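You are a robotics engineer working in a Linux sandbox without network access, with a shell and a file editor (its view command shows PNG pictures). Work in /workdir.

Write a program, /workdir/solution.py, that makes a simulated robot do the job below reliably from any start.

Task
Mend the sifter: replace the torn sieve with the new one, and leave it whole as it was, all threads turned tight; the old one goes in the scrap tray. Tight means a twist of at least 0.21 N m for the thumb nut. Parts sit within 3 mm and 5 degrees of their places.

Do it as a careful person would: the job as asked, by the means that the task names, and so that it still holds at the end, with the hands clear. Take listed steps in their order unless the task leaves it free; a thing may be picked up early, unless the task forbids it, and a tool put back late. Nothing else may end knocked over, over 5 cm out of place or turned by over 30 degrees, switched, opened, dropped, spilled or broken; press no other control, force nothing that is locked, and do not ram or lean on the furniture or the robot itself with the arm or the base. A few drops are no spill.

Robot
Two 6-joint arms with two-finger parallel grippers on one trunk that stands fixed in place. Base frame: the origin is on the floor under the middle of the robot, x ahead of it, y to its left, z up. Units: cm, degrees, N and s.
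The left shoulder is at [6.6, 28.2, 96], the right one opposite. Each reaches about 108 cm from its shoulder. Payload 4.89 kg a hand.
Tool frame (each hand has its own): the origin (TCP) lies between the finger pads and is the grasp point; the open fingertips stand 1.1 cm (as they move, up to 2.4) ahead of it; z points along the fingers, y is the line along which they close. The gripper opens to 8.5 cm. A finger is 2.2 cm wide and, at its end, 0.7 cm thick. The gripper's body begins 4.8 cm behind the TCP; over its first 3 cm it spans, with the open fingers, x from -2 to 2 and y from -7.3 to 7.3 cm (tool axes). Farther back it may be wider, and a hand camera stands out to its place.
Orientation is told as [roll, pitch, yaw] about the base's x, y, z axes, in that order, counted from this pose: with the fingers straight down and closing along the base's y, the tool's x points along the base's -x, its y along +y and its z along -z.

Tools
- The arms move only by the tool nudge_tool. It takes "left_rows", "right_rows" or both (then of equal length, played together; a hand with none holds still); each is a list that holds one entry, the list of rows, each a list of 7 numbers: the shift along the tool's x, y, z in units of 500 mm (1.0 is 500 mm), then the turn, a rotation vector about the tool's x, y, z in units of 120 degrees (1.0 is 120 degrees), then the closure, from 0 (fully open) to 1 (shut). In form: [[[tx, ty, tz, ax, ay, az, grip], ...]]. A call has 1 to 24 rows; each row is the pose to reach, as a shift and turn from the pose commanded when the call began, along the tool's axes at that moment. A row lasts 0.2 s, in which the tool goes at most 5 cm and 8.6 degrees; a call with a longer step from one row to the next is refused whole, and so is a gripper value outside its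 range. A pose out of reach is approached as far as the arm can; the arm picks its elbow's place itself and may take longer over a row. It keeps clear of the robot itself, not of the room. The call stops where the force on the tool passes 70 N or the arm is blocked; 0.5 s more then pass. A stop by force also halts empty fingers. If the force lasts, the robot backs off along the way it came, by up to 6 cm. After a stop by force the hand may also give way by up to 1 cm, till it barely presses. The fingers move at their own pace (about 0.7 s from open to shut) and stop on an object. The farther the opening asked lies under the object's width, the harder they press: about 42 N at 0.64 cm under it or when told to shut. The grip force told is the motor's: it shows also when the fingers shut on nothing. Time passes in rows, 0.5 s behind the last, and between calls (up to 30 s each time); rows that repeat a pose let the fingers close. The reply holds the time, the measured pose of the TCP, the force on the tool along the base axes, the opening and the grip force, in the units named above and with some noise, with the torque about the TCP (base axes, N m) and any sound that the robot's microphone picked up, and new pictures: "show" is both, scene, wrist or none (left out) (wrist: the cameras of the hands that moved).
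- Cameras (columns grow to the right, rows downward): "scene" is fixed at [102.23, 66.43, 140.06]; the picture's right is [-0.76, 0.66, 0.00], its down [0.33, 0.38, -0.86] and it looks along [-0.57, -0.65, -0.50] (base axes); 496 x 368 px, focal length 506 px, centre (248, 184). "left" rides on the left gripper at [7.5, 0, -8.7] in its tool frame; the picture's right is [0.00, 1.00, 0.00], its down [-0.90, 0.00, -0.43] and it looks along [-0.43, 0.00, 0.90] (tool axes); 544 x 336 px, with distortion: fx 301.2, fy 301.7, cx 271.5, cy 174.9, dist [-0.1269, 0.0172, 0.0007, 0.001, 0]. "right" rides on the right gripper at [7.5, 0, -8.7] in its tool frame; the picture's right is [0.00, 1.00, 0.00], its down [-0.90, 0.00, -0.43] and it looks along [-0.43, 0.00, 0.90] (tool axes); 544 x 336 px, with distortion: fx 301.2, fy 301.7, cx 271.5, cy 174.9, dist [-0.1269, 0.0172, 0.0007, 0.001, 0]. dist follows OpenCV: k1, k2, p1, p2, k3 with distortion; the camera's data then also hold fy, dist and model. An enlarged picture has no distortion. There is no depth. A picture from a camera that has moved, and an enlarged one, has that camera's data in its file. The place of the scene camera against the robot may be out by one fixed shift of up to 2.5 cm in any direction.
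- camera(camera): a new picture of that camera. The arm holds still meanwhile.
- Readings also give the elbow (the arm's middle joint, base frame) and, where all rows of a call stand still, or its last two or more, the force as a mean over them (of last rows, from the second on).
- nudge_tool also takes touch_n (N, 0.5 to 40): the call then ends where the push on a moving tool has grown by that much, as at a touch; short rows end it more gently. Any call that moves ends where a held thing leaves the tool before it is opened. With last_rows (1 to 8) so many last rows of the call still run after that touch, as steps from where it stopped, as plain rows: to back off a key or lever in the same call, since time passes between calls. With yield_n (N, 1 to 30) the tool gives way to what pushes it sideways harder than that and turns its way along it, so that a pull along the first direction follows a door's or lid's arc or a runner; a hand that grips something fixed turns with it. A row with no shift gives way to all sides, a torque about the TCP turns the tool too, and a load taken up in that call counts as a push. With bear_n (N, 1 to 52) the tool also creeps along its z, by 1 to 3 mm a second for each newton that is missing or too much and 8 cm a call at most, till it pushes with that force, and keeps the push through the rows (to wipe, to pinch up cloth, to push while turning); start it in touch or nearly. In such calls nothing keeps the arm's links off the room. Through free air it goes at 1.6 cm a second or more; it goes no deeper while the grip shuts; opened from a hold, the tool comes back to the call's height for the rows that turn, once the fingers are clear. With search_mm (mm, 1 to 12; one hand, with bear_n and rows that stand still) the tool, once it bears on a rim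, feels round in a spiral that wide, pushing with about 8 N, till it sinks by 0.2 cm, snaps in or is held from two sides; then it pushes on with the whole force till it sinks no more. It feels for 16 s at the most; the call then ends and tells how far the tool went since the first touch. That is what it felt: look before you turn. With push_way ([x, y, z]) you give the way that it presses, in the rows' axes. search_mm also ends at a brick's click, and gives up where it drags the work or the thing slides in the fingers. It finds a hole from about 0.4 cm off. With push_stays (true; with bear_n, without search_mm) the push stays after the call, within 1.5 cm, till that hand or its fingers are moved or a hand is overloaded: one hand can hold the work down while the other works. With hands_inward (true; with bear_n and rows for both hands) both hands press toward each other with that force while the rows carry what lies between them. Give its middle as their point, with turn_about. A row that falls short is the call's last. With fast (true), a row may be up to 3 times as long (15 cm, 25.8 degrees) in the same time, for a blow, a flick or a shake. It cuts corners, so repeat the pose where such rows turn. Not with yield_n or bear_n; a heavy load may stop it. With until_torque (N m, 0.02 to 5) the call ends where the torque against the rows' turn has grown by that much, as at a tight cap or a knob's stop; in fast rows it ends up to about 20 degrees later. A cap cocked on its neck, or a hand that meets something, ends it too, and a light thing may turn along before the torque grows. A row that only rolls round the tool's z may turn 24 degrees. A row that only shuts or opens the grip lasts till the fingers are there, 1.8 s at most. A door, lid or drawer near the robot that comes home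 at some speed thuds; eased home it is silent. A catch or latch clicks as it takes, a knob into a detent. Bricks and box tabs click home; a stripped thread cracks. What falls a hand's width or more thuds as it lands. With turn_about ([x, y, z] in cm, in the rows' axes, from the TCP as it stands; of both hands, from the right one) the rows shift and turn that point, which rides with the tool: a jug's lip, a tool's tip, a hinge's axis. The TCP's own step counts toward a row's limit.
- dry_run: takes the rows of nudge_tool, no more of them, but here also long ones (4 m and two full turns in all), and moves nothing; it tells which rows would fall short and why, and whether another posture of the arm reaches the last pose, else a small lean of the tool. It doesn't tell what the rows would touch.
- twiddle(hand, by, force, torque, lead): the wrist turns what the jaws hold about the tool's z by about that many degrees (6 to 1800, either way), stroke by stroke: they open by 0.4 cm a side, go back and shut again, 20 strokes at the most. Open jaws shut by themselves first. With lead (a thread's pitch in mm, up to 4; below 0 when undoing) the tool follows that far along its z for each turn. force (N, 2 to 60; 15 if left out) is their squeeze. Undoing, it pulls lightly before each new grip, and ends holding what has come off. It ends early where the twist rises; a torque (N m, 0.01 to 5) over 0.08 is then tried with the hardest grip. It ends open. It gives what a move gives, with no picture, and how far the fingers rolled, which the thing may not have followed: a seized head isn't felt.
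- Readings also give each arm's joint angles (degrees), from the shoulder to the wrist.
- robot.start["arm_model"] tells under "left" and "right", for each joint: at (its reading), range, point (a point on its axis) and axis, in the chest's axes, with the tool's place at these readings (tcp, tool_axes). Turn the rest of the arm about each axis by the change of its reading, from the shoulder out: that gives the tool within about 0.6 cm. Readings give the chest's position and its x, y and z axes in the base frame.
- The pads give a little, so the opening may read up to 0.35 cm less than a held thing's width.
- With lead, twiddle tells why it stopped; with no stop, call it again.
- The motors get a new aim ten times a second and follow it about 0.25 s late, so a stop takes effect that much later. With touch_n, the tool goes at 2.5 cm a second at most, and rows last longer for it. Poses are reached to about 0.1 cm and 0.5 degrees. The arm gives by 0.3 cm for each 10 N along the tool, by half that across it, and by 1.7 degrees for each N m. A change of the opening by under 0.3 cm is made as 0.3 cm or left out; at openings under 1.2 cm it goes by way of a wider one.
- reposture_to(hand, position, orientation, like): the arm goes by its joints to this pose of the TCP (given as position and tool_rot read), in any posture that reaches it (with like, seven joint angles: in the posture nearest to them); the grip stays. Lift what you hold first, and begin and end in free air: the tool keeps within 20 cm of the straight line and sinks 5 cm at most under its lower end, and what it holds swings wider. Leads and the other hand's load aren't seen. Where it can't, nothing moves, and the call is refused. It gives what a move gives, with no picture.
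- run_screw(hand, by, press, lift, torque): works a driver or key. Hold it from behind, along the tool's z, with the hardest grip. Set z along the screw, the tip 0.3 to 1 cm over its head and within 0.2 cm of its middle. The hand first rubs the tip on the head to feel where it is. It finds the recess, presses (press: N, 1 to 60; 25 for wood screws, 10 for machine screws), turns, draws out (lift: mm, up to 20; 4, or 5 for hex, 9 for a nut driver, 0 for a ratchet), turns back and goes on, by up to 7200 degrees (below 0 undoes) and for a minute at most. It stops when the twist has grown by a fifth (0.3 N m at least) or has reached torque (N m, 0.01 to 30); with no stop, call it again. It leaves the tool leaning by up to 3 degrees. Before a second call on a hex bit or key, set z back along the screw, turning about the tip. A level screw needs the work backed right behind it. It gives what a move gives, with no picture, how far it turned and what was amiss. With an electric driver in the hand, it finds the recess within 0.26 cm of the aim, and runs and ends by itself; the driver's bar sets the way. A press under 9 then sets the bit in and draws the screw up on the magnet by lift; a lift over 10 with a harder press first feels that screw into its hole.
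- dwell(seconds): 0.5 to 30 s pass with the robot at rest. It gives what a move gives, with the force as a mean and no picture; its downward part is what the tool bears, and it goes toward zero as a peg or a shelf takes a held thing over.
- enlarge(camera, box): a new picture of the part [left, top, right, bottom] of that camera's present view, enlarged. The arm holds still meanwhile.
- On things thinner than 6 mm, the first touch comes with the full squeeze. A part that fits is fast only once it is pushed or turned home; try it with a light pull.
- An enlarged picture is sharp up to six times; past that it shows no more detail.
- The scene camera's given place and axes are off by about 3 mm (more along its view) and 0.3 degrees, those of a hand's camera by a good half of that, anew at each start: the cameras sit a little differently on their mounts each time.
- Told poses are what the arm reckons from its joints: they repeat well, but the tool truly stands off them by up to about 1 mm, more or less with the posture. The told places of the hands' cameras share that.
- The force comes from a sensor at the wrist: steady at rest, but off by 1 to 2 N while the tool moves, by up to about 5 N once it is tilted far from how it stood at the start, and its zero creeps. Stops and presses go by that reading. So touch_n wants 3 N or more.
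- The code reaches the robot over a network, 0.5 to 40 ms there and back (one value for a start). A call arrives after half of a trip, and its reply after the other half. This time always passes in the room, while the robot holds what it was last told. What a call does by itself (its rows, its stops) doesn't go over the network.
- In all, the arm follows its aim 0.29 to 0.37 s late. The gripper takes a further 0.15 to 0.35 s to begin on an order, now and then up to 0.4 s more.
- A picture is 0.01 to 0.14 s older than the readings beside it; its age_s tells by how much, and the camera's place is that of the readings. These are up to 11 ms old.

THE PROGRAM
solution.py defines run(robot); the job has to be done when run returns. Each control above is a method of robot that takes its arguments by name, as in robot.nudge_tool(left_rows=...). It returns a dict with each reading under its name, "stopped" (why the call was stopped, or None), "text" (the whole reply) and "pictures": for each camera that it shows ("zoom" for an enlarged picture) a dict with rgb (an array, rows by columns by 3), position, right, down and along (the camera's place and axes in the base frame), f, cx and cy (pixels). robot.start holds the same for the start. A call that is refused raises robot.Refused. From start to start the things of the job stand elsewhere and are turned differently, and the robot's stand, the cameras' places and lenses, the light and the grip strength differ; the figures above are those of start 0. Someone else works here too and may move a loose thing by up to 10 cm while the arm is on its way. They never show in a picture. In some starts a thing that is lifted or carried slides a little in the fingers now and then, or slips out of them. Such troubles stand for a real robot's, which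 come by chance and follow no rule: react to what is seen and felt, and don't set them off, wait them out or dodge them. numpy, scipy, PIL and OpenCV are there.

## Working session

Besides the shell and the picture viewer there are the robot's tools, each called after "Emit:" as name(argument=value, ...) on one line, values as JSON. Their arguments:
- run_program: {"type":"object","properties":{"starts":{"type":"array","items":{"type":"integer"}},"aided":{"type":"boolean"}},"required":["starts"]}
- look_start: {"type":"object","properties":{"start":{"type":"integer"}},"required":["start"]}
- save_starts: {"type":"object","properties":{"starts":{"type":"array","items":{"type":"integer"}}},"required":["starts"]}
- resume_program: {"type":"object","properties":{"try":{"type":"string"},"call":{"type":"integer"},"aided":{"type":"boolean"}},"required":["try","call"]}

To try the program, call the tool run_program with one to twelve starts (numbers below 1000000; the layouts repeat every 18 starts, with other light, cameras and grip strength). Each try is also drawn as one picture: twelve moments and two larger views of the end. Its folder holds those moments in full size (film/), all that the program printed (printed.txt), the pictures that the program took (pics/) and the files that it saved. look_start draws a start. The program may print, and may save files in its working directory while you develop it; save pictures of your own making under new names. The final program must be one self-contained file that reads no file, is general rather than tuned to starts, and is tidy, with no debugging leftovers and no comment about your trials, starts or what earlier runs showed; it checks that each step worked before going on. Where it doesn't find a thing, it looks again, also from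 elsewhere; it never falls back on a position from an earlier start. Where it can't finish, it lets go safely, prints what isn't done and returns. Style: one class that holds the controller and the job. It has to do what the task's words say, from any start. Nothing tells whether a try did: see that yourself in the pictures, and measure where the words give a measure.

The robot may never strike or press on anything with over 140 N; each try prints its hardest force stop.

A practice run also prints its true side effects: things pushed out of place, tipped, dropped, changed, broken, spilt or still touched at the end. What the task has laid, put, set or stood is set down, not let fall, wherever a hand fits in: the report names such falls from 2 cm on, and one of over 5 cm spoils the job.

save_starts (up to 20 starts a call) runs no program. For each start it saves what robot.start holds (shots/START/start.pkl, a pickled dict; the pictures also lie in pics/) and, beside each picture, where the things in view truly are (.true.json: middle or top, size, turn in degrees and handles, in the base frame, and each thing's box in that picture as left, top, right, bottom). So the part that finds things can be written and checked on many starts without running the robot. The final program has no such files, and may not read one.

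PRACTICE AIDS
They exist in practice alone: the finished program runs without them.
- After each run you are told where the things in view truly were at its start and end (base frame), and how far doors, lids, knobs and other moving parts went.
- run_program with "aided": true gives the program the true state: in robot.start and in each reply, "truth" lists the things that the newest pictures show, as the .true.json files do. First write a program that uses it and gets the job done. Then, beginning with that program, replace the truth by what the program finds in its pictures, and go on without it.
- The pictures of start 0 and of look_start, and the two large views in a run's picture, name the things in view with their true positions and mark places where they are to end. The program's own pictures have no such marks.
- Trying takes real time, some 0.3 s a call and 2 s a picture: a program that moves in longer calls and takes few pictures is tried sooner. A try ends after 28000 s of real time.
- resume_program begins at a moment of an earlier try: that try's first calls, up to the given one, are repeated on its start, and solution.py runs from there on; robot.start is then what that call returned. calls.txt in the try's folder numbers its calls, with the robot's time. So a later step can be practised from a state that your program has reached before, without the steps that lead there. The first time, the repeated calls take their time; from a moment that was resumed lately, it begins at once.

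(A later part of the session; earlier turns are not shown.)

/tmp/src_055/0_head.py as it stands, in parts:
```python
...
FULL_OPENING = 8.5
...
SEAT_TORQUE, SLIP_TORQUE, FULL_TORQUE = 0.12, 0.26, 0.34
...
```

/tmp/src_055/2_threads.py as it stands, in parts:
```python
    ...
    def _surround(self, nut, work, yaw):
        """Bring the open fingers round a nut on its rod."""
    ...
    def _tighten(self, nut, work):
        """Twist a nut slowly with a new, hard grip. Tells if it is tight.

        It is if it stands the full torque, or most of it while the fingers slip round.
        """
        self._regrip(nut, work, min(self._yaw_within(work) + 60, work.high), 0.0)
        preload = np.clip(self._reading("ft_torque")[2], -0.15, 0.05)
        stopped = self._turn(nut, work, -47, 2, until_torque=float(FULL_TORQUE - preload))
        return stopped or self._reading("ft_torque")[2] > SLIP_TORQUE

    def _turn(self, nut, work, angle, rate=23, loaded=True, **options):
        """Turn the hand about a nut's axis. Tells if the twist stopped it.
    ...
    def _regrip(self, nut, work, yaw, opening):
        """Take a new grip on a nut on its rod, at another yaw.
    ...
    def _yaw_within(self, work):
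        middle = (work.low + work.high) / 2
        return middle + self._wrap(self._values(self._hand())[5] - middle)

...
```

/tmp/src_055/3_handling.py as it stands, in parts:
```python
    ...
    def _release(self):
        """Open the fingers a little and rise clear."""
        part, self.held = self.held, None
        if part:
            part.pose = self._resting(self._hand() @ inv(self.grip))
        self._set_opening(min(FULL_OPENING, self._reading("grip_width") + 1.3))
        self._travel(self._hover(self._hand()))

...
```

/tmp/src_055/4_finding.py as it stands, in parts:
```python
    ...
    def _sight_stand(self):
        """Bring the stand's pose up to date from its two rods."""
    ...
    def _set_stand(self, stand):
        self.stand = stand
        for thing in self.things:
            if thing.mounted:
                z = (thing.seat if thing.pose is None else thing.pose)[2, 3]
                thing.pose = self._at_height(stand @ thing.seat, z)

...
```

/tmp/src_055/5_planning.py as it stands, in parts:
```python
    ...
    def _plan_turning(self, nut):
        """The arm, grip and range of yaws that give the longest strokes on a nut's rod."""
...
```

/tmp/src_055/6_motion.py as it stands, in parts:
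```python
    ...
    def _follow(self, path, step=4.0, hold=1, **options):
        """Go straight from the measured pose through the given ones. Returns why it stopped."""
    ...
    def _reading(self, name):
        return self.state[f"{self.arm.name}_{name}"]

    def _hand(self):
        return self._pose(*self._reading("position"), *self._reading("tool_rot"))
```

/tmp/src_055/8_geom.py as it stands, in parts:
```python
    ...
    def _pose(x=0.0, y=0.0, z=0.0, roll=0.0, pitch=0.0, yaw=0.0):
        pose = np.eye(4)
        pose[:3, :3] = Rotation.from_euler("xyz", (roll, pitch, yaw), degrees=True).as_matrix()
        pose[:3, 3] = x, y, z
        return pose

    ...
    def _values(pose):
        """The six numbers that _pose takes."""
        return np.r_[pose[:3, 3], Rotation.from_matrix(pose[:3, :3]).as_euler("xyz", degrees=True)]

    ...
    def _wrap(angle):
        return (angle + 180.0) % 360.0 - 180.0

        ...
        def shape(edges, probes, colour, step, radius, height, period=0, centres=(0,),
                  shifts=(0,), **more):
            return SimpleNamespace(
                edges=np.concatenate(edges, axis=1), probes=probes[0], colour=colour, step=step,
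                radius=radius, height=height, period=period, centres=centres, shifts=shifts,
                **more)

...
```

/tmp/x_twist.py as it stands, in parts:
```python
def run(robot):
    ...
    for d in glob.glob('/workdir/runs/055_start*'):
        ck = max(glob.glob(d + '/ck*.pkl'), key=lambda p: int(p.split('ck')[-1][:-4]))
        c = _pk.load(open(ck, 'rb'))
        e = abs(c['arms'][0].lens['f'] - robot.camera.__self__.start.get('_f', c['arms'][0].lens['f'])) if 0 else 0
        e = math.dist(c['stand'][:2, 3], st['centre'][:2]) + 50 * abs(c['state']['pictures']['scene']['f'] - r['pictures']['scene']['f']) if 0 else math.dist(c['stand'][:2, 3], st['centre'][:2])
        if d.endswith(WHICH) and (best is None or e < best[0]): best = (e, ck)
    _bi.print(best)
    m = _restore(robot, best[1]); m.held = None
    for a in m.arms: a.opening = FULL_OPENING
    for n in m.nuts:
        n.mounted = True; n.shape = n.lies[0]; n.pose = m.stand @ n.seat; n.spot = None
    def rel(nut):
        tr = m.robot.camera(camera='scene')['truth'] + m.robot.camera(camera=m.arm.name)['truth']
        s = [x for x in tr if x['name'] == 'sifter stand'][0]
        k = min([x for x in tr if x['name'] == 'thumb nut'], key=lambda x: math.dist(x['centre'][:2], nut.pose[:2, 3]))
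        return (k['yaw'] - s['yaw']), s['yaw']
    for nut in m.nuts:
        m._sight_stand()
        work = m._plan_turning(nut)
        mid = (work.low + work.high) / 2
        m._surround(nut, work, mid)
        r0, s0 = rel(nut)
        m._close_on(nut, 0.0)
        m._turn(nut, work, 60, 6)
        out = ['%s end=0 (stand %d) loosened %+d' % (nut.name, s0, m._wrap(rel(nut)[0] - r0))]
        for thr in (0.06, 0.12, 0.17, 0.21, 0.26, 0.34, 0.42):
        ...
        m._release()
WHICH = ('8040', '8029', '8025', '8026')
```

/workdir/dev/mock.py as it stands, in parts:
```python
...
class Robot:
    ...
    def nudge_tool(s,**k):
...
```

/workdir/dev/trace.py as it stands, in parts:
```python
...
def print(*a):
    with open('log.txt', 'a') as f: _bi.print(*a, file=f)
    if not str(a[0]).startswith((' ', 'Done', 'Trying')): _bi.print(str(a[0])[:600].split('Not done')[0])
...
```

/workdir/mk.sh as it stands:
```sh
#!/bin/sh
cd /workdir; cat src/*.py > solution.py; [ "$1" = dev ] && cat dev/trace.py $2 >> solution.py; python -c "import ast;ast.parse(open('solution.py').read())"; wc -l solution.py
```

```bash
cd /workdir && python - <<'EOF'
s=open('/tmp/x_twist.py').read()
s=s.replace("    for a in m.arms: a.opening = FULL_OPENING\n","    for a in m.arms: a.opening = FULL_OPENING\n    y0 = m._values(m.stand)[5]\n    m._set_stand(m._pose(*st['centre'][:2], m.stand[2, 3], yaw=y0 + (st['yaw'] - y0 + 90) % 180 - 90))\n")
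s=s.replace("WHICH = ('8040', '8029', '8025', '8026')","WHICH = ('8025',)")
open('/tmp/x_twist.py','w').write(s)
EOF
./mk.sh dev /tmp/x_twist.py; grep -n "c49[0-9]\|c48[0-9]\|c50[0-9]" runs/055_start8025/log.txt | cut -c1-220 | tail -30
```

```text
1573 solution.py
381:   877.3 c480 close_on(second nut 2.60) -> None <73.14 -2.60 97.98|-0.3 0.2 136.1> F[1.4, 0.0, -0.6] T-0.03 w2.92/19
382:   877.3 c480 regrip(second nut left[-184,136] 136.05 2.60) -> None <73.14 -2.60 97.98|-0.3 0.2 136.1> F[1.4, 0.0, -0.6] T-0.03 w2.92/19
383:   879.0 c481 turn(second nut left[-184,136] -111.20 23) -> False <73.20 -2.60 97.94|-0.2 -0.1 25.0> F[1.4, -0.8, -0.3] T0.0 w2.92/19
384:   882.1 c483 turn(second nut left[-184,136] 111.55) -> False <73.14 -2.56 97.96|-0.1 -0.0 136.6> F[0.0, -0.3, -0.7] T-0.04 w4.24/0
385:   882.1 c484 detect(view111 nut <73.20 -2.58 96.77|0.0 0.0 136.0> 0.70 False) -> ((<73.21 -2.60 96.77|0.0 0.0 136.0>,0.97)) 
386:   882.1 c484 set_stand(<72.10 5.33 0.00|0.0 0.0 -80.7>) -> None 
387:   884.7 c486 close_on(second nut 2.60) -> None <73.25 -2.68 97.99|-0.1 0.0 135.7> F[-1.9, -2.2, -1.1] T-0.03 w2.96/19
388:   884.7 c486 regrip(second nut left[-184,136] 136.05 2.60) -> None <73.25 -2.68 97.99|-0.1 0.0 135.7> F[-1.9, -2.2, -1.1] T-0.03 w2.96/19
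389:   889.1 c487 turn(second nut left[-184,136] -320.00 6) -> True <73.11 -2.62 97.93|-0.2 0.0 33.2> F[0.0, -0.4, -0.1] T-0.08 w2.92/18
390:   891.8 c489 turn(second nut left[-184,136] 59.50) -> False <73.11 -2.62 97.94|-0.1 0.1 93.1> F[1.2, 0.0, -1.0] T-0.04 w4.28/0
391:   891.8 c490 detect(view112 nut <73.21 -2.60 96.73|0.0 0.0 136.0> 0.70 False) -> ((<73.19 -2.58 96.73|0.0 0.0 136.0>,1.00)) 
392:   891.8 c490 set_stand(<72.08 5.34 0.00|0.0 0.0 -80.7>) -> None 
393:   894.7 c492 close_on(second nut 0.00) -> None <73.20 -2.57 97.96|-0.1 0.0 93.1> F[0.4, 0.0, -0.6] T-0.01 w2.92/41
394:   894.7 c492 regrip(second nut left[-184,136] 93.20 0.00) -> None <73.20 -2.57 97.96|-0.1 0.0 93.1> F[0.4, 0.0, -0.6] T-0.01 w2.92/41
395:   901.7 c493 turn(second nut left[-184,136] -47 2) -> True <73.23 -2.48 97.97|0.0 0.0 65.8> F[0.4, 0.2, -0.4] T-0.1 w2.92/41
396:   904.4 c495 turn(second nut left[-184,136] 59.40) -> False <73.23 -2.49 97.98|0.0 0.0 125.6> F[0.5, -0.2, 0.1] T-0.03 w4.24/0
397:   904.4 c496 detect(view113 nut <73.19 -2.58 96.72|0.0 0.0 136.0> 0.70 False) -> ((<73.22 -2.51 96.72|0.0 0.0 136.0>,0.99)) 
398:   904.4 c496 set_stand(<72.12 5.42 0.00|0.0 0.0 -80.7>) -> None 
399:   907.1 c498 close_on(second nut 0.00) -> None <73.21 -2.50 97.88|0.1 0.0 126.0> F[-0.5, -2.1, 0.0] T-0.07 w2.92/40
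400:   907.1 c498 regrip(second nut left[-184,136] 125.80 0.00) -> None <73.21 -2.50 97.88|0.1 0.0 126.0> F[-0.5, -2.1, 0.0] T-0.07 w2.92/40
401:   908.2 c499 turn(second nut left[-184,136] -47 2) -> True <73.19 -2.51 97.88|0.1 0.0 123.2> F[1.0, -0.8, -0.9] T-0.2 w2.92/41
402:   912.1 c502 release() -> None <73.18 -2.51 100.18|0.1 0.0 123.8> F[1.6, -0.2, -1.4] T-0.05 w4.20/0
```

Emit:
resume_program(try="055_start8025", call=503, aided=true)

```text
start 8025: the program ran to its end; ended at 1092 s after 149 calls; force stops 0; side effects: none; picture: runs/060_start8025/film.png
truly, at the start (base frame, cm): sifter stand middle [72.0, 5.2, 86.0], turned -81.0 degrees; sieve pan middle [72.0, 5.2, 79.7], turned -81.0 degrees; blue sieve middle [72.0, 5.2, 82.9], turned -81.0 degrees; new sieve middle [57.8, 24.4, 77.9], turned 155.0 degrees; red sieve middle [72.0, 5.2, 89.3], turned -81.0 degrees; sieve lid middle [72.0, 5.2, 92.2], turned -81.0 degrees; clamp bar middle [72.0, 5.2, 94.4], turned -81.0 degrees; thumb nut middle [70.7, 13.1, 95.9], turned -81.0 degrees; thumb nut middle [73.3, -2.7, 95.9], turned -81.0 degrees; torn sieve middle [72.0, 5.2, 86.1], turned -81.0 degrees; scrap tray top [94.0, -12.0, 76.4], turned -45.0 degrees
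truly, at the end (base frame, cm): sifter stand middle [73.2, 5.6, 86.0], turned -91.0 degrees; sieve pan middle [73.3, 5.5, 79.7], turned -91.0 degrees; blue sieve middle [73.3, 5.5, 82.9], turned -91.0 degrees; new sieve middle [73.3, 5.5, 86.1], turned 61.0 degrees; red sieve middle [73.3, 5.5, 89.3], turned -91.0 degrees; sieve lid middle [73.4, 5.5, 92.2], turned -93.0 degrees; clamp bar middle [73.3, 5.6, 94.4], turned -91.0 degrees; thumb nut middle [73.4, 13.6, 95.9], turned -18.0 degrees; thumb nut middle [73.0, -2.4, 95.9], turned -8.0 degrees; torn sieve middle [93.8, -12.0, 78.3], turned -56.0 degrees; scrap tray top [94.0, -12.0, 76.4], turned -45.0 degrees; scrap tray middle [94.0, -12.0, 77.5], turned -45.0 degrees
(1.2263665745599452, '/workdir/runs/055_start8025/ck422.pkl')
first nut end=0 (stand -91) loosened +60
  thr 0.06 pre -0.05 hand -32 True rel +28 stand -91 T -0.07
  thr 0.12 pre -0.05 hand -20 True rel +12 stand -91 T -0.20
  thr 0.17 pre -0.02 hand -1 True rel +12 stand -91 T -0.21
  thr 0.21 pre -0.06 hand -7 True rel +6 stand -91 T -0.14
  thr 0.26 pre -0.06 hand -6 True rel +1 stand -91 T -0.25
  thr 0.34 pre -0.02 hand -1 True rel +0 stand -91 T -0.36
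  thr 0.42 pre -0.15 hand -16 True rel -13 stand -91 T -0.19
second nut end=0 (stand -91) loosened +59
  thr 0.06 pre -0.04 hand -31 True rel +28 stand -91 T -0.11
  thr 0.12 pre -0.06 hand -9 True rel +19 stand -91 T -0.19
  thr 0.17 pre -0.02 hand -4 True rel +16 stand -91 T -0.15
  thr 0.21 pre -0.09 hand -6 True rel +10 stand -91 T -0.24
  thr 0.26 pre -0.05 hand -7 True rel +4 stand -91 T -0.15
  thr 0.34 pre -0.10 hand -4 True rel +1 stand -91 T -0.07
  thr 0.42 pre 0.08 hand -0 True rel +0 stand -91 T -0.24
```

```bash
cd /workdir && python - <<'EOF'
s=open('/tmp/x_twist.py').read()
i=s.index("    for nut in m.nuts:\n        m._sight_stand()")
s=s[:i]+'''    def tighten(nut, work, press):
        m._regrip(nut, work, min(m._yaw_within(work) + 60, work.high), 0.0)
        if press: m._follow([m._pose(z=-press) @ m._hand()])
        F = m._reading('contact_force')[2]; z = m._hand()[2, 3]
        preload = np.clip(m._reading("ft_torque")[2], -0.15, 0.05)
        y0 = m._values(m._hand())[5]
        stopped = m._turn(nut, work, -47, 2, until_torque=float(FULL_TORQUE - preload))
        return 'F%.1f/%.1f z%.2f/%.2f pre %.2f %s %.0f T%.2f' % (F, m._reading('contact_force')[2], z, m._hand()[2, 3], preload, stopped, m._wrap(m._values(m._hand())[5] - y0), m._reading('ft_torque')[2])
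    for nut in m.nuts[::-1]:
        m._sight_stand()
        work = m._plan_turning(nut)
        mid = (work.low + work.high) / 2
        m._surround(nut, work, mid)
        r0, s0 = rel(nut)
        _bi.print(nut.name, 'stand', s0)
        for press in (0.25, 0, 0.25, 0.4, 0, 0.25):
            m._regrip(nut, work, mid, 0.0)
            m._turn(nut, work, 90, 6)
            m._regrip(nut, work, mid + 90, nut.shape.squeeze)
            m._turn(nut, work, -160, 6, until_torque=SEAT_TORQUE)
            r, s = rel(nut); out = 'press %.2f seat %+d/%d' % (press, m._wrap(r - r0), s)
            for _ in range(2):
                t = tighten(nut, work, press)
                r, s = rel(nut); out += ' | %s -> %+d/%d' % (t, m._wrap(r - r0), s)
            _bi.print(out)
        m._release()
WHICH = ('8025',)
'''
open('/tmp/x_press.py','w').write(s)
EOF
./mk.sh dev /tmp/x_press.py
```

```text
1579 solution.py
```

Emit:
resume_program(try="055_start8025", call=503, aided=true)

```text
start 8025: the program ran to its end; ended at 1395 s after 403 calls; force stops 0; side effects: none; picture: runs/061_start8025/film.png
truly, at the start (base frame, cm): sifter stand middle [72.0, 5.2, 86.0], turned -81.0 degrees; sieve pan middle [72.0, 5.2, 79.7], turned -81.0 degrees; blue sieve middle [72.0, 5.2, 82.9], turned -81.0 degrees; new sieve middle [57.8, 24.4, 77.9], turned 155.0 degrees; red sieve middle [72.0, 5.2, 89.3], turned -81.0 degrees; sieve lid middle [72.0, 5.2, 92.2], turned -81.0 degrees; clamp bar middle [72.0, 5.2, 94.4], turned -81.0 degrees; thumb nut middle [70.7, 13.1, 95.9], turned -81.0 degrees; thumb nut middle [73.3, -2.7, 95.9], turned -81.0 degrees; torn sieve middle [72.0, 5.2, 86.1], turned -81.0 degrees; scrap tray top [94.0, -12.0, 76.4], turned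 -45.0 degrees
truly, at the end (base frame, cm): sifter stand middle [73.3, 5.6, 86.0], turned -91.0 degrees; sieve pan middle [73.4, 5.5, 79.7], turned -90.0 degrees; blue sieve middle [73.4, 5.5, 82.9], turned -90.0 degrees; new sieve middle [73.4, 5.5, 86.1], turned 62.0 degrees; red sieve middle [73.4, 5.5, 89.3], turned -90.0 degrees; sieve lid middle [73.5, 5.5, 92.2], turned -91.0 degrees; clamp bar middle [73.3, 5.7, 94.4], turned -91.0 degrees; thumb nut middle [73.4, 13.6, 95.9], turned -5.0 degrees; thumb nut middle [73.2, -2.4, 95.9], turned -4.0 degrees; torn sieve middle [93.8, -12.0, 78.3], turned -56.0 degrees; scrap tray top [94.0, -12.0, 76.4], turned -45.0 degrees; scrap tray middle [94.0, -12.0, 77.5], turned -45.0 degrees; oval steel dish middle [109.8, 8.7, 76.8], turned 53.0 degrees
(1.2263665745599452, '/workdir/runs/055_start8025/ck422.pkl')
second nut stand -91.0
press 0.25 seat +25/-91 | F4.9/0.1 z97.92/97.91 pre -0.04 True -20 T-0.35 -> +6/-91 | F4.4/1.0 z97.93/97.93 pre 0.03 True -1 T-0.36 -> +5/-91
press 0.00 seat +26/-91 | F0.0/-0.8 z97.99/97.98 pre -0.03 True -21 T-0.16 -> +6/-91 | F-0.8/0.1 z97.90/97.90 pre 0.05 True -1 T-0.35 -> +3/-91
press 0.25 seat +24/-91 | F5.1/1.0 z97.96/97.96 pre -0.04 True -18 T-0.21 -> +7/-91 | F2.7/0.0 z97.87/97.86 pre 0.00 True -1 T-0.39 -> +5/-91
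press 0.40 seat +25/-91 | F6.6/1.0 z97.91/97.90 pre 0.02 True -19 T-0.34 -> +5/-91 | F8.0/0.8 z97.91/97.91 pre -0.02 True -1 T-0.39 -> +3/-91
press 0.00 seat +27/-91 | F0.9/-0.5 z97.89/97.88 pre -0.04 True -22 T-0.19 -> +6/-92 | F-0.5/0.0 z97.99/97.99 pre -0.01 True -2 T-0.38 -> +4/-92
press 0.25 seat +22/-91 | F3.2/0.2 z97.91/97.91 pre -0.02 True -16 T-0.21 -> +7/-91 | F4.0/0.4 z97.94/97.93 pre -0.03 True -2 T-0.32 -> +4/-91
first nut stand -91.0
press 0.25 seat +17/-91 | F5.0/-0.3 z97.95/97.95 pre -0.03 True -18 T-0.35 -> +0/-91 | F4.4/-0.2 z97.84/97.84 pre -0.03 True -2 T-0.37 -> -1/-91
press 0.00 seat +18/-91 | F-0.3/-0.4 z97.91/97.90 pre -0.05 True -20 T-0.35 -> -1/-91 | F1.0/0.3 z97.90/97.90 pre -0.02 True -1 T-0.38 -> -2/-91
press 0.25 seat +18/-91 | F4.4/0.1 z97.90/97.89 pre -0.07 True -21 T-0.24 -> -2/-90 | F2.8/-0.7 z97.89/97.88 pre -0.03 True -1 T-0.39 -> -3/-91
press 0.40 seat +21/-91 | F7.4/0.6 z97.88/97.83 pre -0.10 True -30 T-0.22 -> -2/-91 | F7.3/0.3 z97.94/97.92 pre -0.02 True -1 T-0.39 -> -4/-91
press 0.00 seat +22/-91 | F0.1/0.0 z97.93/97.92 pre -0.04 True -29 T-0.18 -> +0/-91 | F-0.4/-0.3 z97.92/97.92 pre -0.03 True -2 T-0.38 -> -1/-91
press 0.25 seat +18/-91 | F5.2/-1.2 z97.93/97.91 pre -0.06 True -20 T-0.29 -> +0/-91 | F3.3/0.4 z97.85/97.83 pre -0.04 True -2 T-0.38 -> -2/-91
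```

```bash
cd /workdir && cat > solution.py <<'EOF'
import numpy as np
def run(robot):
    s=robot.start; arm='left'
    def stand():
        t=robot.camera(camera='scene')['truth']
        return [(x['name'][:6],x['yaw']) for x in t if 'stand' in x['name'] or 'nut' in x['name']]
    print(stand())
    r=robot.nudge_tool(left_rows=[[[0,0,0.3/50,0,0,0,1]]*2])
    print(r['left_contact_force'], r['left_ft_torque'], r['left_position'])
    rows=[[0,0,0.125*a/360/50,0,0,a/120,1] for a in np.linspace(0,47,25)[1:]]
    r=robot.nudge_tool(left_rows=[rows],until_torque=0.35)
    print(r['stopped'], r['left_tool_rot'], r['left_contact_force'], r['left_ft_torque'], r['left_position'], stand())
    for k in range(3):
        r=robot.nudge_tool(left_rows=[[[0,0,0.3/50,0,0,0,1]]*2])
        print(r['left_contact_force'], r['left_ft_torque'], r['left_position'])
        r=robot.nudge_tool(left_rows=[rows[:10]])
        print(r['stopped'], r['left_tool_rot'], r['left_contact_force'], r['left_ft_torque'], r['left_position'], stand())
EOF
```

```text
(no output)
```

Emit:
resume_program(try="055_start8025", call=492, aided=true)

```text
start 8025: the program ran to its end; ended at 911 s after 13 calls; force stops 0; side effects: sieve bar is still touched; sieve nut is still touched; picture: runs/062_start8025/film.png
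truly, at the start (base frame, cm): sifter stand middle [72.0, 5.2, 86.0], turned -81.0 degrees; sieve pan middle [72.0, 5.2, 79.7], turned -81.0 degrees; blue sieve middle [72.0, 5.2, 82.9], turned -81.0 degrees; new sieve middle [57.8, 24.4, 77.9], turned 155.0 degrees; red sieve middle [72.0, 5.2, 89.3], turned -81.0 degrees; sieve lid middle [72.0, 5.2, 92.2], turned -81.0 degrees; clamp bar middle [72.0, 5.2, 94.4], turned -81.0 degrees; thumb nut middle [70.7, 13.1, 95.9], turned -81.0 degrees; thumb nut middle [73.3, -2.7, 95.9], turned -81.0 degrees; torn sieve middle [72.0, 5.2, 86.1], turned -81.0 degrees; scrap tray top [94.0, -12.0, 76.4], turned -45.0 degrees
truly, at the end (base frame, cm): sifter stand middle [72.0, 5.3, 86.0], turned -82.0 degrees; sieve pan middle [72.1, 5.3, 79.7], turned -81.0 degrees; blue sieve middle [72.1, 5.3, 82.9], turned -81.0 degrees; new sieve middle [72.1, 5.3, 86.1], turned 71.0 degrees; red sieve middle [72.1, 5.3, 89.3], turned -81.0 degrees; sieve lid middle [72.2, 5.3, 92.2], turned -83.0 degrees; clamp bar middle [72.0, 5.4, 94.4], turned -82.0 degrees; thumb nut middle [70.8, 13.2, 95.9], turned 5.0 degrees; thumb nut middle [73.2, -2.6, 95.9], turned -8.0 degrees; torn sieve middle [93.8, -12.0, 78.3], turned -56.0 degrees; scrap tray top [94.0, -12.0, 76.4], turned -45.0 degrees; scrap tray middle [94.0, -12.0, 77.5], turned -45.0 degrees; oval steel dish middle [109.8, 8.7, 76.8], turned 53.0 degrees
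[('sifter', -82.0), ('thumb ', 5.0), ('thumb ', 22.0)]
[0.1, 0.2, 4.5] [0.02, 0.21, 0.02] [73.2, -2.55, 97.96]
stopped in row 9 (left hand): the torque grew by the amount asked; the commanded pose is now the measured one [0.1, 0.1, 77.3] [0.0, 0.0, 0.0] [0.07, 0.13, -0.15] [73.21, -2.55, 97.95] [('sifter', -82.0), ('thumb ', 5.0), ('thumb ', 6.0)]
[-0.2, 0.8, 5.4] [0.05, 0.26, -0.01] [73.21, -2.55, 97.95]
None [-0.2, 0.1, 59.1] [1.3, 0.0, 4.5] [-0.04, 0.06, 0.46] [73.23, -2.54, 97.92] [('sifter', -82.0), ('thumb ', 5.0), ('thumb ', -7.0)]
[0.5, 0.6, 9.7] [-0.13, 0.02, 0.3] [73.23, -2.54, 97.91]
None [-0.2, -0.1, 39.1] [0.1, 0.0, 7.4] [0.03, 0.05, 0.23] [73.21, -2.57, 97.7] [('sifter', -82.0), ('thumb ', 5.0), ('thumb ', -7.0)]
[-0.4, 0.3, 14.0] [0.08, 0.14, 0.12] [73.2, -2.57, 97.7]
None [0.1, -0.1, 19.9] [-0.2, -1.4, 9.1] [0.07, 0.27, 0.35] [73.13, -2.64, 97.51] [('sifter', -82.0), ('thumb ', 5.0), ('thumb ', -8.0)]
```

```bash
cd /workdir && python - <<'EOF'
p='src/2_threads.py'; s=open(p).read()
old='''        """Twist a nut slowly with a new, hard grip. Tells if it is tight.

        It is if it stands the full torque, or most of it while the fingers slip round.
        """
        self._regrip(nut, work, min(self._yaw_within(work) + 60, work.high), 0.0)
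'''
new='''        """Twist a nut slowly with a new, hard grip, bearing down so that the stand stays put.

        Tells if it is tight: if it stands the full torque, or most of it while the fingers slip.
        """
        self._regrip(nut, work, min(self._yaw_within(work) + 60, work.high), 0.0)
        self._follow([self._pose(z=-0.3) @ self._hand()])
'''
assert old in s
open(p,'w').write(s.replace(old,new))
EOF
./mk.sh; cat src/4_finding.py; sed -n 80,260p src/7_vision.py
```

```text
1435 solution.py
    # ---- Finding things

    def _sweep(self):
        """Wide pictures from high over the working arm's side of the table."""
        for x, y, z in ((40, 40, 120), (62, 50, 118), (76, 30, 114), (58, 22, 120),
                        (44, 8, 120), (66, 0, 114)):
            self._travel(self._pose(x, y * self.arm.side, z), FULL_OPENING)
            yield self._picture()

    def _sight(self, thing, reach=1.5, from_here=False):
        """Bring a thing's pose up to date."""
        seen = self._observe(thing.shape, thing.pose) if from_here else None
        if seen is None:
            seen = self._inspect(thing.shape, thing.pose, reach)
        tolerance = 1.0 if self.arm.correction is None else 0.35
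        if thing.mounted and (seen is None or self._apart(seen, thing.pose) > tolerance):
            self._sight_stand()
            seen = self._inspect(thing.shape, thing.pose)
        if seen is None:
            thing.lost = not thing.mounted
            raise InterruptedError(f"the {thing.name} is not where it was")
        thing.pose = seen

    def _confirm(self, part, place, tolerance):
        """Check that a part lies where it was set down."""
        seen = self._observe(part.shape, place)
        if seen is None or self._apart(seen, place) > tolerance:
            seen = self._inspect(part.shape, place)
        part.pose, part.lost = place if seen is None else seen, seen is None
        if seen is None or self._apart(seen, place) > tolerance:
            raise InterruptedError(f"the {part.name} is not seen in its place")

    def _search(self, thing):
        """Find a thing that was dropped or moved: round where it last was, then anywhere."""
        near = self._at_height(self._resting(thing.pose), TABLE + thing.shape.height)
        tried = []

        def views():
            for height, turn in ((28, 0), (36, 120), (36, 120)):
                self._take_stance(thing.shape, near, height, turn)
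                yield self._picture()
            for arm in sorted(self.arms, key=lambda arm: arm is not self.arm):
                if arm is self.arm or not self.held:
                    self._use(arm)
                    yield from self._sweep()

        for view in views():
            for shape, pose in self._glimpses(view, thing):
                if all(norm((pose - other)[:3, 2:] * (5, 1)) > 2.0 for other in tried):
                    if self._examine(thing, shape, pose):
                        return
                    tried.append(pose)
        raise RuntimeError(f"the {thing.name} is nowhere to be seen")

    def _glimpses(self, view, thing):
        """How a picture may show a thing on the table or on the sifter, the likeliest first."""
        floors = [(self._centre_of(view, TABLE), min(0.7 * (view.pose[2, 3] - TABLE), 35)),
                  (self._pose(*thing.pose[:2, 3], TABLE), HEAP_REACH)]
        floors += [(self._at_height(self.stand, self._top_part().seat[2, 3] - depth), HEAP_REACH)
                   for depth in (0.7, 3.5)]
        fits = [(self._apart(pose, thing.pose) / 100 - support, shape, pose)
                for shape in thing.lies for floor, reach in floors for pose, support in
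                self._detect(view, shape, self._pose(z=shape.height) @ floor, reach, True)
                if not self._is_another(thing, pose)]
        return [(shape, pose) for _, shape, pose in sorted(fits, key=lambda fit: fit[0])
                if any(self._posture(arm, self._resting(pose)).spare > -12 for arm in self.arms)]

    def _top_part(self):
        return next(thing for thing in self.things if thing.mounted and thing.seat[0, 3] == 0)

    def _is_another(self, thing, pose):
        """Whether a sighting is of a known thing that looks alike, as the lid's knob does a nut."""
        return any(math.dist(other.pose[:3, 3], pose[:3, 3]) < 2.0 for other in self.things
                   if other is not thing and other is not self.held
                   and (abs(other.shape.radius - thing.shape.radius) < 0.1
                        or other is self.lid and thing is not self.bar))

    def _examine(self, thing, shape, near):
        """Look closely at what may be a lost thing, and if it is, note how it lies."""
        floor = near[2, 3] - shape.height
        floor = TABLE if floor < TABLE + 2.5 else floor
        guesses = [(lie, self._at_height(self._resting(near), floor + lie.height))
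                   for lie in thing.lies] + [(shape, near)] * bool(near[2, 2] < 0.97)
        for turn in (0, 120):
            self._take_stance(shape, near, 9, turn)
            view = self._picture(self._apply(near, self._hull(shape, 2.0)))
            fits = [(support + 0.1 * (lie is self.shapes["upturned nut"]), lie, pose)
                    for lie, guess in guesses
                    for pose, support in self._detect(view, lie, guess, 2.0, True)
                    if support >= BEYOND_DOUBT and not self._is_another(thing, pose)
                    and (thing.seat[0, 3] == 0 or self._is_plain(view, lie, pose))]
            if fits:
                _, thing.shape, thing.pose = max(fits, key=lambda fit: fit[0])
                thing.lost = False
                return True
        return False

    def _is_plain(self, view, shape, pose):
        """Whether a sighting has a nut's plain surface. Any outline finds edges in a mesh."""
        contrast = norm(np.concatenate(self._gradients(view, 0.8), axis=-1), axis=-1)
        probes = self._apply(pose, np.r_[0.7 * shape.probes, 1.3 * shape.probes])
        plain = self._coloured(view, shape.colour) & (contrast < 0.14)
        return self._sample(plain, self._project(view, probes)).mean() > 0.55

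    def _rod_mark(self, nut):
        """What shows at the top of a nut's rod, and its pose."""
        if nut.mounted:
            return nut.shape, nut.pose
        shape = self.shapes["rod in bar" if self.bar.mounted else "bare rod"]
        return shape, self._at_height(self.stand @ nut.seat, ROD_TOP)

    def _sight_stand(self):
        """Bring the stand's pose up to date from its two rods."""
        for turn in (0, 120, 120, 120):
            ends = [self._inspect(*self._rod_mark(nut)) for nut in self.nuts]
            stand = self._pair(*([] if end is None else [(end, 1)] for end in ends))
            if stand is not None:
                return self._set_stand(stand)
            top = self._top_part()
            self._take_stance(top.shape, top.pose, 16, turn)
            view = self._picture()
            for middle, _ in self._detect(view, top.shape, self.stand @ top.seat, 14)[:1]:
                stand = self._pair(*(
                    [fit for fit in self._detect(view, shape, self._at_height(middle, end[2, 3]), 9)
                     if abs(self._apart(fit[0], middle) - ROD_OFFSET) < 0.6]
                    for shape, end in map(self._rod_mark, self.nuts)))
                self._set_stand(self._at_height(middle, 0) if stand is None else stand)
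        raise InterruptedError("the rods of the stand are not in sight")

    def _pair(self, firsts, seconds):
        """The stand's pose from the best two sightings that lie as far apart as its rods."""
        axis = (1, 0) if self.stand is None else self.stand[:2, 0]
        pairs = [(p + q, a[:2, 3], b[:2, 3]) for a, p in firsts for b, q in seconds
                 if abs(self._apart(a, b) - 2 * ROD_OFFSET) < 0.6 and (b - a)[:2, 3] @ axis >= 0]
        if not pairs:
            return None
        _, a, b = max(pairs, key=lambda pair: pair[0])
        return self._pose(*(a + b) / 2, yaw=math.degrees(math.atan2(*(b - a)[::-1])))

    def _set_stand(self, stand):
        self.stand = stand
        for thing in self.things:
            if thing.mounted:
                z = (thing.seat if thing.pose is None else thing.pose)[2, 3]
                thing.pose = self._at_height(stand @ thing.seat, z)

    def _inspect(self, shape, near, reach=1.5):
        """The pose of a thing close to where it is expected; or None.

        Unless the first picture shows it fully, it is looked at from other sides.
        """
        for turn, support in ((0, FULLY_SEEN), (90, CLEARLY_SEEN), (-90, CLEARLY_SEEN)):
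            self._take_stance(shape, near, 2 + 2 * reach, turn)
            if (seen := self._observe(shape, near, reach, support)) is not None:
                return seen
        return None

    def _observe(self, shape, near, reach=1.5, support=CLEARLY_SEEN):
        """The pose of a thing close to where it is expected, from where the hand is; or None."""
        view = self._picture(self._apply(near, self._hull(shape, reach)))
        seen = self._detect(view, shape, near, reach)
        return seen[0][0] if seen and seen[0][1] >= support else None

    def _gauge(self, resting=False):
        """Measure how the held part lies in the fingers. Tells if the picture shows it there.

        While the part still rests, its pose is known. What the picture is out by then is taken
        off all later measurements.
        """
        part, hand = self.held, self._hand()
        expected = hand @ inv(self.grip) @ inv(self.bias)
        view = self._picture(self._apply(expected, self._hull(part.shape, 0.6)), hide_held=False)
        freedom = (0.3, 0.1, 0.3, 1.5, 3.0, 1.0)
        pose, support = self._best_fit(view, part.shape, [expected], freedom)
        if resting:
            bias = inv(pose) @ part.pose
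            if support >= BEYOND_DOUBT and all(np.abs(self._values(bias)) < LARGEST_BIAS):
                self.bias, self.grip = bias, inv(part.pose) @ hand
            return support >= CLEARLY_SEEN
        if support < FULLY_SEEN:
            slides = itertools.product((0, -0.5, 0.5), (0, -0.6, 0.6), (0, -8, 8))
            starts = [expected @ self._pose(x=x, z=z, pitch=pitch) for x, z, pitch in slides]
            pose, support = self._best_fit(view, part.shape, starts, freedom)
        if support >= BEYOND_DOUBT:
            self.grip = inv(pose @ self.bias) @ hand
        return support >= CLEARLY_SEEN

    def _calibrate(self, thing):
        """Find how the camera sits on its mount, from views of one thing from all round."""
        arm = self.arm
        self._travel(self._hover(self._hand()), FULL_OPENING)
        self._sight(thing)
        toward = (arm.base - thing.pose[:3, 3]) * (1, 1, 0)
        heading = self._posture(arm, thing.pose).heading
        cameras, pixels = [], []
        for back, height, turn in ((3.5, 6, 150), (8, 12, 110), (3.5, 6, 50),
                                   (3.5, 6, -50), (8, 12, -110), (3.5, 6, -150)):
            position = thing.pose[:3, 3] + back * toward / norm(toward) + (0, 0, height)
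            self._travel(self._within_reach(self._pose(*position, yaw=heading + turn)))
            view = self._picture(self._apply(thing.pose, self._hull(thing.shape, 1.0)))
            for pose, _ in self._detect(view, thing.shape, thing.pose, 1.0)[:1]:
                cameras.append(view)
                pixels.append(self._project(view, pose[:3, 3]))
        if len(cameras) < 4:
            raise InterruptedError(f"the {thing.name} shows in too few pictures")

        def errors(unknown):
            point = thing.pose[:3, 3] + (*unknown[6:], 0)
            misses = [unknown[:6] / (0.2, 0.2, 0.5, 0.2, 0.2, 0.2)]
            for camera, pixel in zip(cameras, pixels):
                moved = SimpleNamespace(**{**vars(camera),
                                           "pose": camera.pose @ self._pose(*unknown[:6])})
                misses.append((self._project(moved, point) - pixel)
                              / self._scale(camera, thing.pose) / 0.015)
            return np.concatenate(misses)

        result = least_squares(errors, np.zeros(8), loss="soft_l1", f_scale=2.0)
        if np.abs(result.fun).max() > 10:
            raise InterruptedError(f"the views of the {thing.name} disagree")
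        arm.correction = self._pose(*result.x[:6])

    def _map_table(self, views):
        """For each cell of the table's plane, the distance to its edge or to anything foreign."""
        cells, wood, seen = self._cells(), 0, 0
        stand = np.concatenate([self._apply(self._at_height(self.stand, z), self._ring(9.5)[0]
                                            * (1, 0.6, 1)) for z in (TABLE, NUT_TOP)])
        for view in views:
            self._mask(view, stand)
            pixels = self._project(view, cells)
            wood += self._sample(self._coloured(view, WOOD), pixels)
            seen += self._sample(view.free, pixels)
        bare = np.uint8((wood > 0.45 * seen) & (seen > 0.5))
        known = [self._columns(thing, thing.pose) for thing in (self.new, self.tray)]
        for x, y, radius, _ in np.concatenate([self._stand_columns(2.5), *known]):
            bare[norm(cells[..., :2] - (x, y), axis=-1) < radius + 1.5] = 1
        bare = cv2.morphologyEx(bare, cv2.MORPH_CLOSE, np.ones((3, 3), np.uint8))
        self.table_room = cv2.distanceTransform(bare, cv2.DIST_L2, 5) - 0.5

    @staticmethod
    def _cells():
        x, y = (corner + np.arange(size) for corner, size in zip(MAP_CORNER, MAP_SIZE))
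        return np.stack(np.meshgrid(x, y, [TABLE]), axis=-1)[:, :, 0]

        x, y = local[..., 0] / depth, local[..., 1] / depth
        k1, k2, p1, p2, k3 = view.dist
        r2 = x * x + y * y
        radial = 1 + r2 * (k1 + r2 * (k2 + r2 * k3))
        return view.centre + view.focal * np.stack(
            [x * radial + 2 * p1 * x * y + p2 * (r2 + 2 * x * x),
             y * radial + 2 * p2 * x * y + p1 * (r2 + 2 * y * y)], axis=-1)

    @staticmethod
    def _sample(image, pixels):
        """Values of an image at the given pixels, and zero outside it."""
        grid = np.float32(pixels).clip(-9, 9999).reshape(-1, 2)
        padded = np.resize(grid, (len(grid) // 1024 + 1, 1024, 2))
        values = cv2.remap(np.float32(image), padded, None, cv2.INTER_LINEAR)
        return values.reshape(-1, *image.shape[2:])[:len(grid)].reshape(
            pixels.shape[:-1] + image.shape[2:])

    @staticmethod
    def _coloured(view, colour):
        return (cv2.inRange(view.hsv, *np.float32(colour)) > 0) & (view.free > 0)

    @staticmethod
    def _scale(view, pose):
        """Pixels to a centimetre at a place."""
        return view.focal[0] / math.dist(view.pose[:3, 3], pose[:3, 3])

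    @staticmethod
    def _gradients(view, blur):
        """The colour gradients to the right and downward, scaled to the height of a step."""
        image = cv2.GaussianBlur(view.image, (0, 0), blur)
        return [cv2.Sobel(image, -1, *order, scale=blur * 0.31) for order in ((1, 0), (0, 1))]

    def _edge_strength(self, gradients, pixels, normals, length=0.0):
        """Squared contrast across the given normals, and in all directions together.

        Taking the mean over a length of each edge leaves out fine patterns like a sieve's mesh.
        """
        along = normals[..., ::-1] * (1, -1)
        stretch = np.array([pixels + t * along for t in np.linspace(-0.5, 0.5, 7 if length else 1)
                            * length])
        gx, gy = (self._sample(gradient, stretch).mean(0) for gradient in gradients)
        across = gx * normals[..., :1] + gy * normals[..., 1:]
        return (across ** 2).mean(-1), (gx ** 2 + gy ** 2).mean(-1)

    def _outline(self, view, shape, poses):
        """Pixels, normals and visibility of a shape's edge points at one pose or at many."""
        points = self._apply(poses, shape.edges[0])
        tangents, facing = (part @ poses[..., :3, :3].swapaxes(-1, -2) for part in shape.edges[1:])
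        pixels = self._project(view, points)
        along = self._project(view, points + 0.01 * tangents) - pixels
        normals = along[..., ::-1] * (1, -1) / (norm(along, axis=-1)[..., None] + 1e-9)
        shown = (facing * (view.pose[:3, 3] - points)).sum(-1) >= 0
        return pixels, normals, shown & (self._sample(view.free, pixels) > 0.99)

    def _fit(self, view, shape, start, freedom, slack=None):
        """Pull a shape onto a picture's edges.

        freedom gives the expected error of start along and about its own axes (zero holds it).
        Returns the pose and the share of the outline that the picture bears out.
        """
        scale, free = self._scale(view, start), np.flatnonzero(freedom)
        gradients = self._gradients(view, max(0.8, 0.02 * scale))
        noise, prior = max(0.6, 0.02 * scale), np.diag(np.take(freedom, free) ** -2.0)
        change, probe = np.zeros(6), np.diag([0.01] * 3 + [0.1] * 3)
        for shrink in (1.0, 1.0, 0.7, 0.5, 0.35, 0.25, 0.25):
            reach = max(2.5, (slack or 2 * shape.step) * scale * shrink)
            pose = start @ self._pose(*change)
            pixels, normals, shown = self._outline(view, shape, pose)
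            offsets = np.arange(-math.ceil(reach) - 1, math.ceil(reach) + 2)
            across, total = self._edge_strength(
                gradients, pixels[:, None] + offsets[:, None] * normals[:, None], normals[:, None],
                2 * shape.step * scale)
            height = np.sqrt(across)
            before, middle, after = height[:, :-2], height[:, 1:-1], height[:, 2:]
            peaks = (middle > before) & (middle >= after) & (across > 0.7 * total)[:, 1:-1]
            merit = peaks * np.minimum(middle, 0.4) * np.exp(-(offsets[1:-1] / reach) ** 2)
            best = np.arange(len(pixels)), merit.argmax(1)
            bend = np.minimum(before - 2 * middle + after, -1e-9)[best]
            error = offsets[1:-1][best[1]] + ((before - after)[best] / (2 * bend)).clip(-1, 1)
            strength = middle[best] * peaks[best] * shown
            weight = strength ** 2 / (strength ** 2 + 0.01) / (1 + (2.5 * error / reach) ** 2)
            weight *= 20 / len(pixels) / noise ** 2
            nudged = np.array([start @ self._pose(*(change + probe[k])) for k in free])
            moved = self._project(view, self._apply(nudged, shape.edges[0])) - pixels
            slope = (moved * normals).sum(-1) / probe[free, free][:, None]
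            change[free] += np.linalg.solve((slope * weight) @ slope.T + prior,
                                            (slope * weight) @ error - prior @ change[free])
        borne_out = (strength > 0.04) & (np.abs(error) < max(1.2, 0.07 * scale))
        return start @ self._pose(*change), borne_out.sum() / max(shown.sum(), 0.5 * len(shown))

    def _detect(self, view, shape, near, reach, askew=False):
        """Things of a shape within reach of a pose, the clearest first.

        They are taken to have its height and tilt, unless they may lie askew.
        """
        found, turn = [], 5.0 if shape.period else 0
        for start, step in self._candidates(view, shape, near, reach, askew):
            z = start[2, 3]
            starts = [self._along_ray(view, start, z + error)
                      for error in ((0, -0.6, 0.6) if self.arm.correction is None else (0,))]
            if askew and shape is self.shapes["nut on edge"]:
                starts.append(start @ self._pose(x=-0.7, yaw=180))
            pose, support = self._best_fit(view, shape, starts, (1, 1, 0.3, 0, 0, turn), 2 * step)
            found.append((self._at_known_height(view, shape, pose, z), support))
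            if askew:
                fit = start, 0.0
                for spread in (1.0, 0.6, 0.4, 0.25)[:4 if reach < 3 else 2]:
                    starts = [self._along_ray(view, fit[0], fit[0][2, 3] + 1.3 * spread * rise)
                              @ self._pose(0, 0, 0, *np.multiply(tilt, spread))
                              for rise in (0, 1, -1) for tilt in TILTS]
                    fit = self._best_fit(view, shape, starts, (1, 1, 1.5, 10, 10, turn),
                                         3 * step * spread)
                lead = 0.1 if abs(fit[0][2, 3] - z) < 0.5 else 0.0
                on_table = math.isclose(z, TABLE + shape.height)
                if fit[1] > support + (lead if on_table else -0.03) and fit[0][2, 2] > 0.56:
                    found[-1] = fit
        return sorted((fit for fit in found if fit[1] >= GLIMPSED), key=lambda fit: -fit[1])

    def _best_fit(self, view, shape, starts, freedom, slack=None):
        """The best fit from several starts, of which the first is the likeliest.

        A middling fit may have caught on a neighbouring edge, so it is shaken a little.
        """
        def best(fits):
            return max(fits, key=lambda fit: fit[1] + 0.04 * (fit is fits[0]))

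        fit = best([self._fit(view, shape, start, freedom, slack) for start in starts])
        shakes = self._ring(shape.step, count=6)[0] if 0.4 < fit[1] < 0.88 else []
        return best([fit] + [self._fit(view, shape, fit[0] @ self._pose(*shake), freedom,
                                       0.6 * shape.step) for shake in shakes])

    def _candidates(self, view, shape, near, reach, askew):
        """The poses on a grid round a pose that suit a picture best, and the grid's step."""
        step = max(shape.step, 1.2 / self._scale(view, near), reach / 130)
        line = np.arange(-reach, reach + step, step)
        shifts = np.stack(np.meshgrid(line, line, [0]), axis=-1).reshape(-1, 3)
        if askew and (shape.radius < 4 or reach == HEAP_REACH):
            shifts = shifts[self._sample(self.table_room, (near[:3, 3] + shifts)[:, :2]
                                         - MAP_CORNER) > 0]
        coloured = self._coloured(view, shape.colour) | view.glare
        gradients = self._gradients(view, max(0.8, 0.6 * step * self._scale(view, near)))
        scores, best = np.full(len(shifts), -1.0), np.zeros((len(shifts), 4, 4))
        for attitude in self._attitudes(shape, reach, askew):
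            probes = shifts[:, None] + self._apply(near @ attitude, shape.probes)
            colour = self._sample(coloured, self._project(view, probes)).mean(1)
            likely = np.flatnonzero(colour > 0.6)
            for first in range(0, len(likely), 4000):
                batch = likely[first:first + 4000]
                poses = np.tile(near @ attitude, (len(batch), 1, 1))
                poses[:, :3, 3] += shifts[batch]
                pixels, normals, shown = self._outline(view, shape, poses)
                across, total = self._edge_strength(gradients, pixels, normals)
                score = ((2 * across - total) / (total + 0.02) * shown).mean(1)
                better = score > scores[batch]
                best[batch[better]], scores[batch[better]] = poses[better], score[better]
        for _ in range(6):
            if scores.max(initial=0) < 0.1:
                break
            index = scores.argmax()
            yield best[index], step
            scores[norm(shifts - shifts[index], axis=1) < 0.5 * shape.radius + step] = -1

    def _attitudes(self, shape, reach, askew):
        """The turns in which to look for a shape, and for a lost sieve or lid the tilts too."""
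        step = 30 // (shape.radius + max(shape.centres))
        turns = min(shape.period / 2, 180 if askew else 6 * reach) // step
        for turn in np.arange(-turns, turns + 1):
            yield self._pose(yaw=turn * step)
        if askew and reach == HEAP_REACH and shape.radius > 4:
            for tilt, yaw in itertools.product((25, 45), range(0, 360, 20)):
                angle = math.radians(tilt)
                rise = shape.radius * math.sin(angle) - shape.height * (1 - math.cos(angle))
                yield self._pose(z=rise, pitch=tilt, yaw=yaw)
```

```bash
cd /workdir && cat src/8_geom.py; awk 'length>100' solution.py | head; python -m pyflakes solution.py 2>&1 | head; python - <<'EOF'
import ast,re
s=open('solution.py').read(); t=ast.parse(s)
names=[n.name for c in t.body if isinstance(c,ast.ClassDef) for n in c.body if isinstance(n,ast.FunctionDef)]
print('unused methods',[n for n in names if len(re.findall(r'\b'+n+r'\b',s))<2])
consts=set(re.findall(r'\b[A-Z][A-Z_]{2,}\b',s))
print('unused consts',[c for c in consts if len(re.findall(r'\b'+c+r'\b',s))<2])
EOF
```

```text
    # ---- Geometry

    @staticmethod
    def _pose(x=0.0, y=0.0, z=0.0, roll=0.0, pitch=0.0, yaw=0.0):
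        pose = np.eye(4)
        pose[:3, :3] = Rotation.from_euler("xyz", (roll, pitch, yaw), degrees=True).as_matrix()
        pose[:3, 3] = x, y, z
        return pose

    @staticmethod
    def _values(pose):
        """The six numbers that _pose takes."""
        return np.r_[pose[:3, 3], Rotation.from_matrix(pose[:3, :3]).as_euler("xyz", degrees=True)]

    @staticmethod
    def _apply(pose, points):
        return np.asarray(points) @ pose[..., :3, :3].swapaxes(-1, -2) + pose[..., None, :3, 3]

    @staticmethod
    def _apart(first, second):
        """Level distance between two poses."""
        return math.dist(first[:2, 3], second[:2, 3])

    @staticmethod
    def _wrap(angle):
        return (angle + 180.0) % 360.0 - 180.0

    @staticmethod
    def _at_height(pose, z):
        pose = pose.copy()
        pose[2, 3] = z
        return pose

    def _with_yaw(self, pose, yaw):
        """An upright pose at the same place."""
        return self._pose(*pose[:3, 3], yaw=yaw)

    @staticmethod
    def _ring(radius, z=0.0, count=36, x=0.0, facing=0):
        """Points, tangents and the side from which each shows (outward 1, inward -1, any 0)."""
        angle = np.linspace(0, 2 * np.pi, count, endpoint=False) + 0.1
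        out = np.c_[np.cos(angle), np.sin(angle), np.zeros(count)]
        return np.array([out * radius + (x, 0, z), np.cross((0, 0, 1), out), out * facing])

    @staticmethod
    def _rectangle(half_x, half_y, corner, spacing):
        """The straight parts of a level rectangle, laid out as in _ring."""
        rows = []
        for along, length, width in (((1, 0, 0), half_x, half_y), ((0, 1, 0), half_y, half_x)):
            along, across = np.array(along), np.cross((0, 0, 1), along)
            for t in np.linspace(corner - length, length - corner, round(2 * length / spacing)):
                rows += [(along * t + across * side, along, (0, 0, 0)) for side in (-width, width)]
        return np.array(rows).swapaxes(0, 1)

    def _make_shapes(self):
        """What each kind of thing looks like, the room that it takes and how it is gripped."""
        ring, rectangle = self._ring, self._rectangle

        def shape(edges, probes, colour, step, radius, height, period=0, centres=(0,),
                  shifts=(0,), **more):
            return SimpleNamespace(
                edges=np.concatenate(edges, axis=1), probes=probes[0], colour=colour, step=step,
                radius=radius, height=height, period=period, centres=centres, shifts=shifts,
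                **more)

        def nut(edges, probes, height, depth, period=0, **lie):
            return shape(edges, probes, GREY, 0.12, 1.5, height, period, shifts=(0, -0.7, 0.7),
                         pinch=(0.0, depth), width=2.95, squeeze=2.6, opening=4.6,
                         lie=self._pose(**lie))

        rim = [ring(5.02, 0, 48), ring(4.76, 0, 48), ring(4.68, -3.15, 48, facing=-1)]
        wall = dict(pinch=(4.85, -1.25), width=0.4, squeeze=0.0, opening=2.5)
        tip = [ring(0.275, 0, 24), ring(0.4, -0.125, 24, facing=-1)]
        holes = [ring(0.48, 0, 24, x) for x in (-ROD_OFFSET, ROD_OFFSET)]
        arcs = [ring(radius, z, facing=1) @ self._pose(pitch=-90)[:3, :3]
                for radius, z in ((1.49, 0.2), (1.49, -0.9), (0.9, -1.4))]
        ends = [np.array([[(x, y, 0)], [(1, 0, 0)], [(0, 0, 0)]]) for y in (-1.49, 1.49)
                for x in np.linspace(-0.75, 0.05, 6)]
        for edge in arcs + ends:
            edge[0] -= (0, 0, 1.49)
        return {
            "nut": nut([ring(1.49), ring(0.415, 0, 24), ring(1.47, -1.1, 24, facing=1)],
                       ring(0.95, 0, 8), 1.6, -0.6),
            "nut on edge": nut(arcs + ends, ring(0.4, -0.1, 8, -0.35), 2.98, -1.49, 360,
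                               x=0.2, z=-1.49, pitch=90),
            "upturned nut": nut([ring(1.49, -0.5), ring(0.9), ring(0.42, -0.1, 24),
                                 ring(1.47, -1.6, 24, facing=1)],
                                ring(0.95, -0.3, 8), 1.6, -0.75, z=-1.6, pitch=180),
            "bar": shape([rectangle(9.5, 1.3, 0.3, 0.8), *holes], ring(0.6, 0, 6), PALE, 0.25,
                         2.0, 1.4, 180, (-8, -4, 0, 4, 8), (0, -4, 4, -8.7, 8.7),
                         pinch=(0.0, -0.5), width=2.65, squeeze=2.15, opening=4.6),
            "lid": shape([ring(1.47, -0.05), ring(4.88, -2.1), ring(5.03, -2.25)],
                         ring(0.8, 0, 8), GREY, 0.2, 5.05, 3.0,
                         pinch=(0.0, -0.8), width=3.0, squeeze=2.5, opening=4.8),
            "sieve": shape(rim, ring(1.5, -3.0, 8), GREY, 0.2, 5.0, 3.9, **wall),
            "torn sieve": shape(rim, ring(2.5, -3.0, 8), DULL, 0.2, 5.0, 3.9, **wall),
            "tray": shape([rectangle(7.5, 7.5, 1.5, 1.0)], ring(3.5, -2.6, 8), RED, 0.4,
                          9.5, 3.0, 90),
            "bare rod": shape([*tip, ring(0.76, -2.3, 24)], ring(0.1, 0, 3), GREY, 0.06, 0.8, 2.3),
            "rod in bar": shape([*tip, ring(0.5, -0.9, 24, facing=1)], ring(0.1, 0, 3), GREY,
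                                0.06, 0.8, 0.9),
        }

    def _hull(self, shape, margin):
        """Points round the top and the bottom of a shape, in its own frame."""
        return np.concatenate([self._ring(shape.radius + margin, z, 12, x)[0]
                               for x in shape.centres for z in (0.0, -shape.height)])


def run(robot):
    SifterMender(robot).run()
python3.13: No module named pyflakes
unused methods ['__init__']
unused consts ['TCP', 'MORPH_CLOSE', 'INTER_LINEAR']
```

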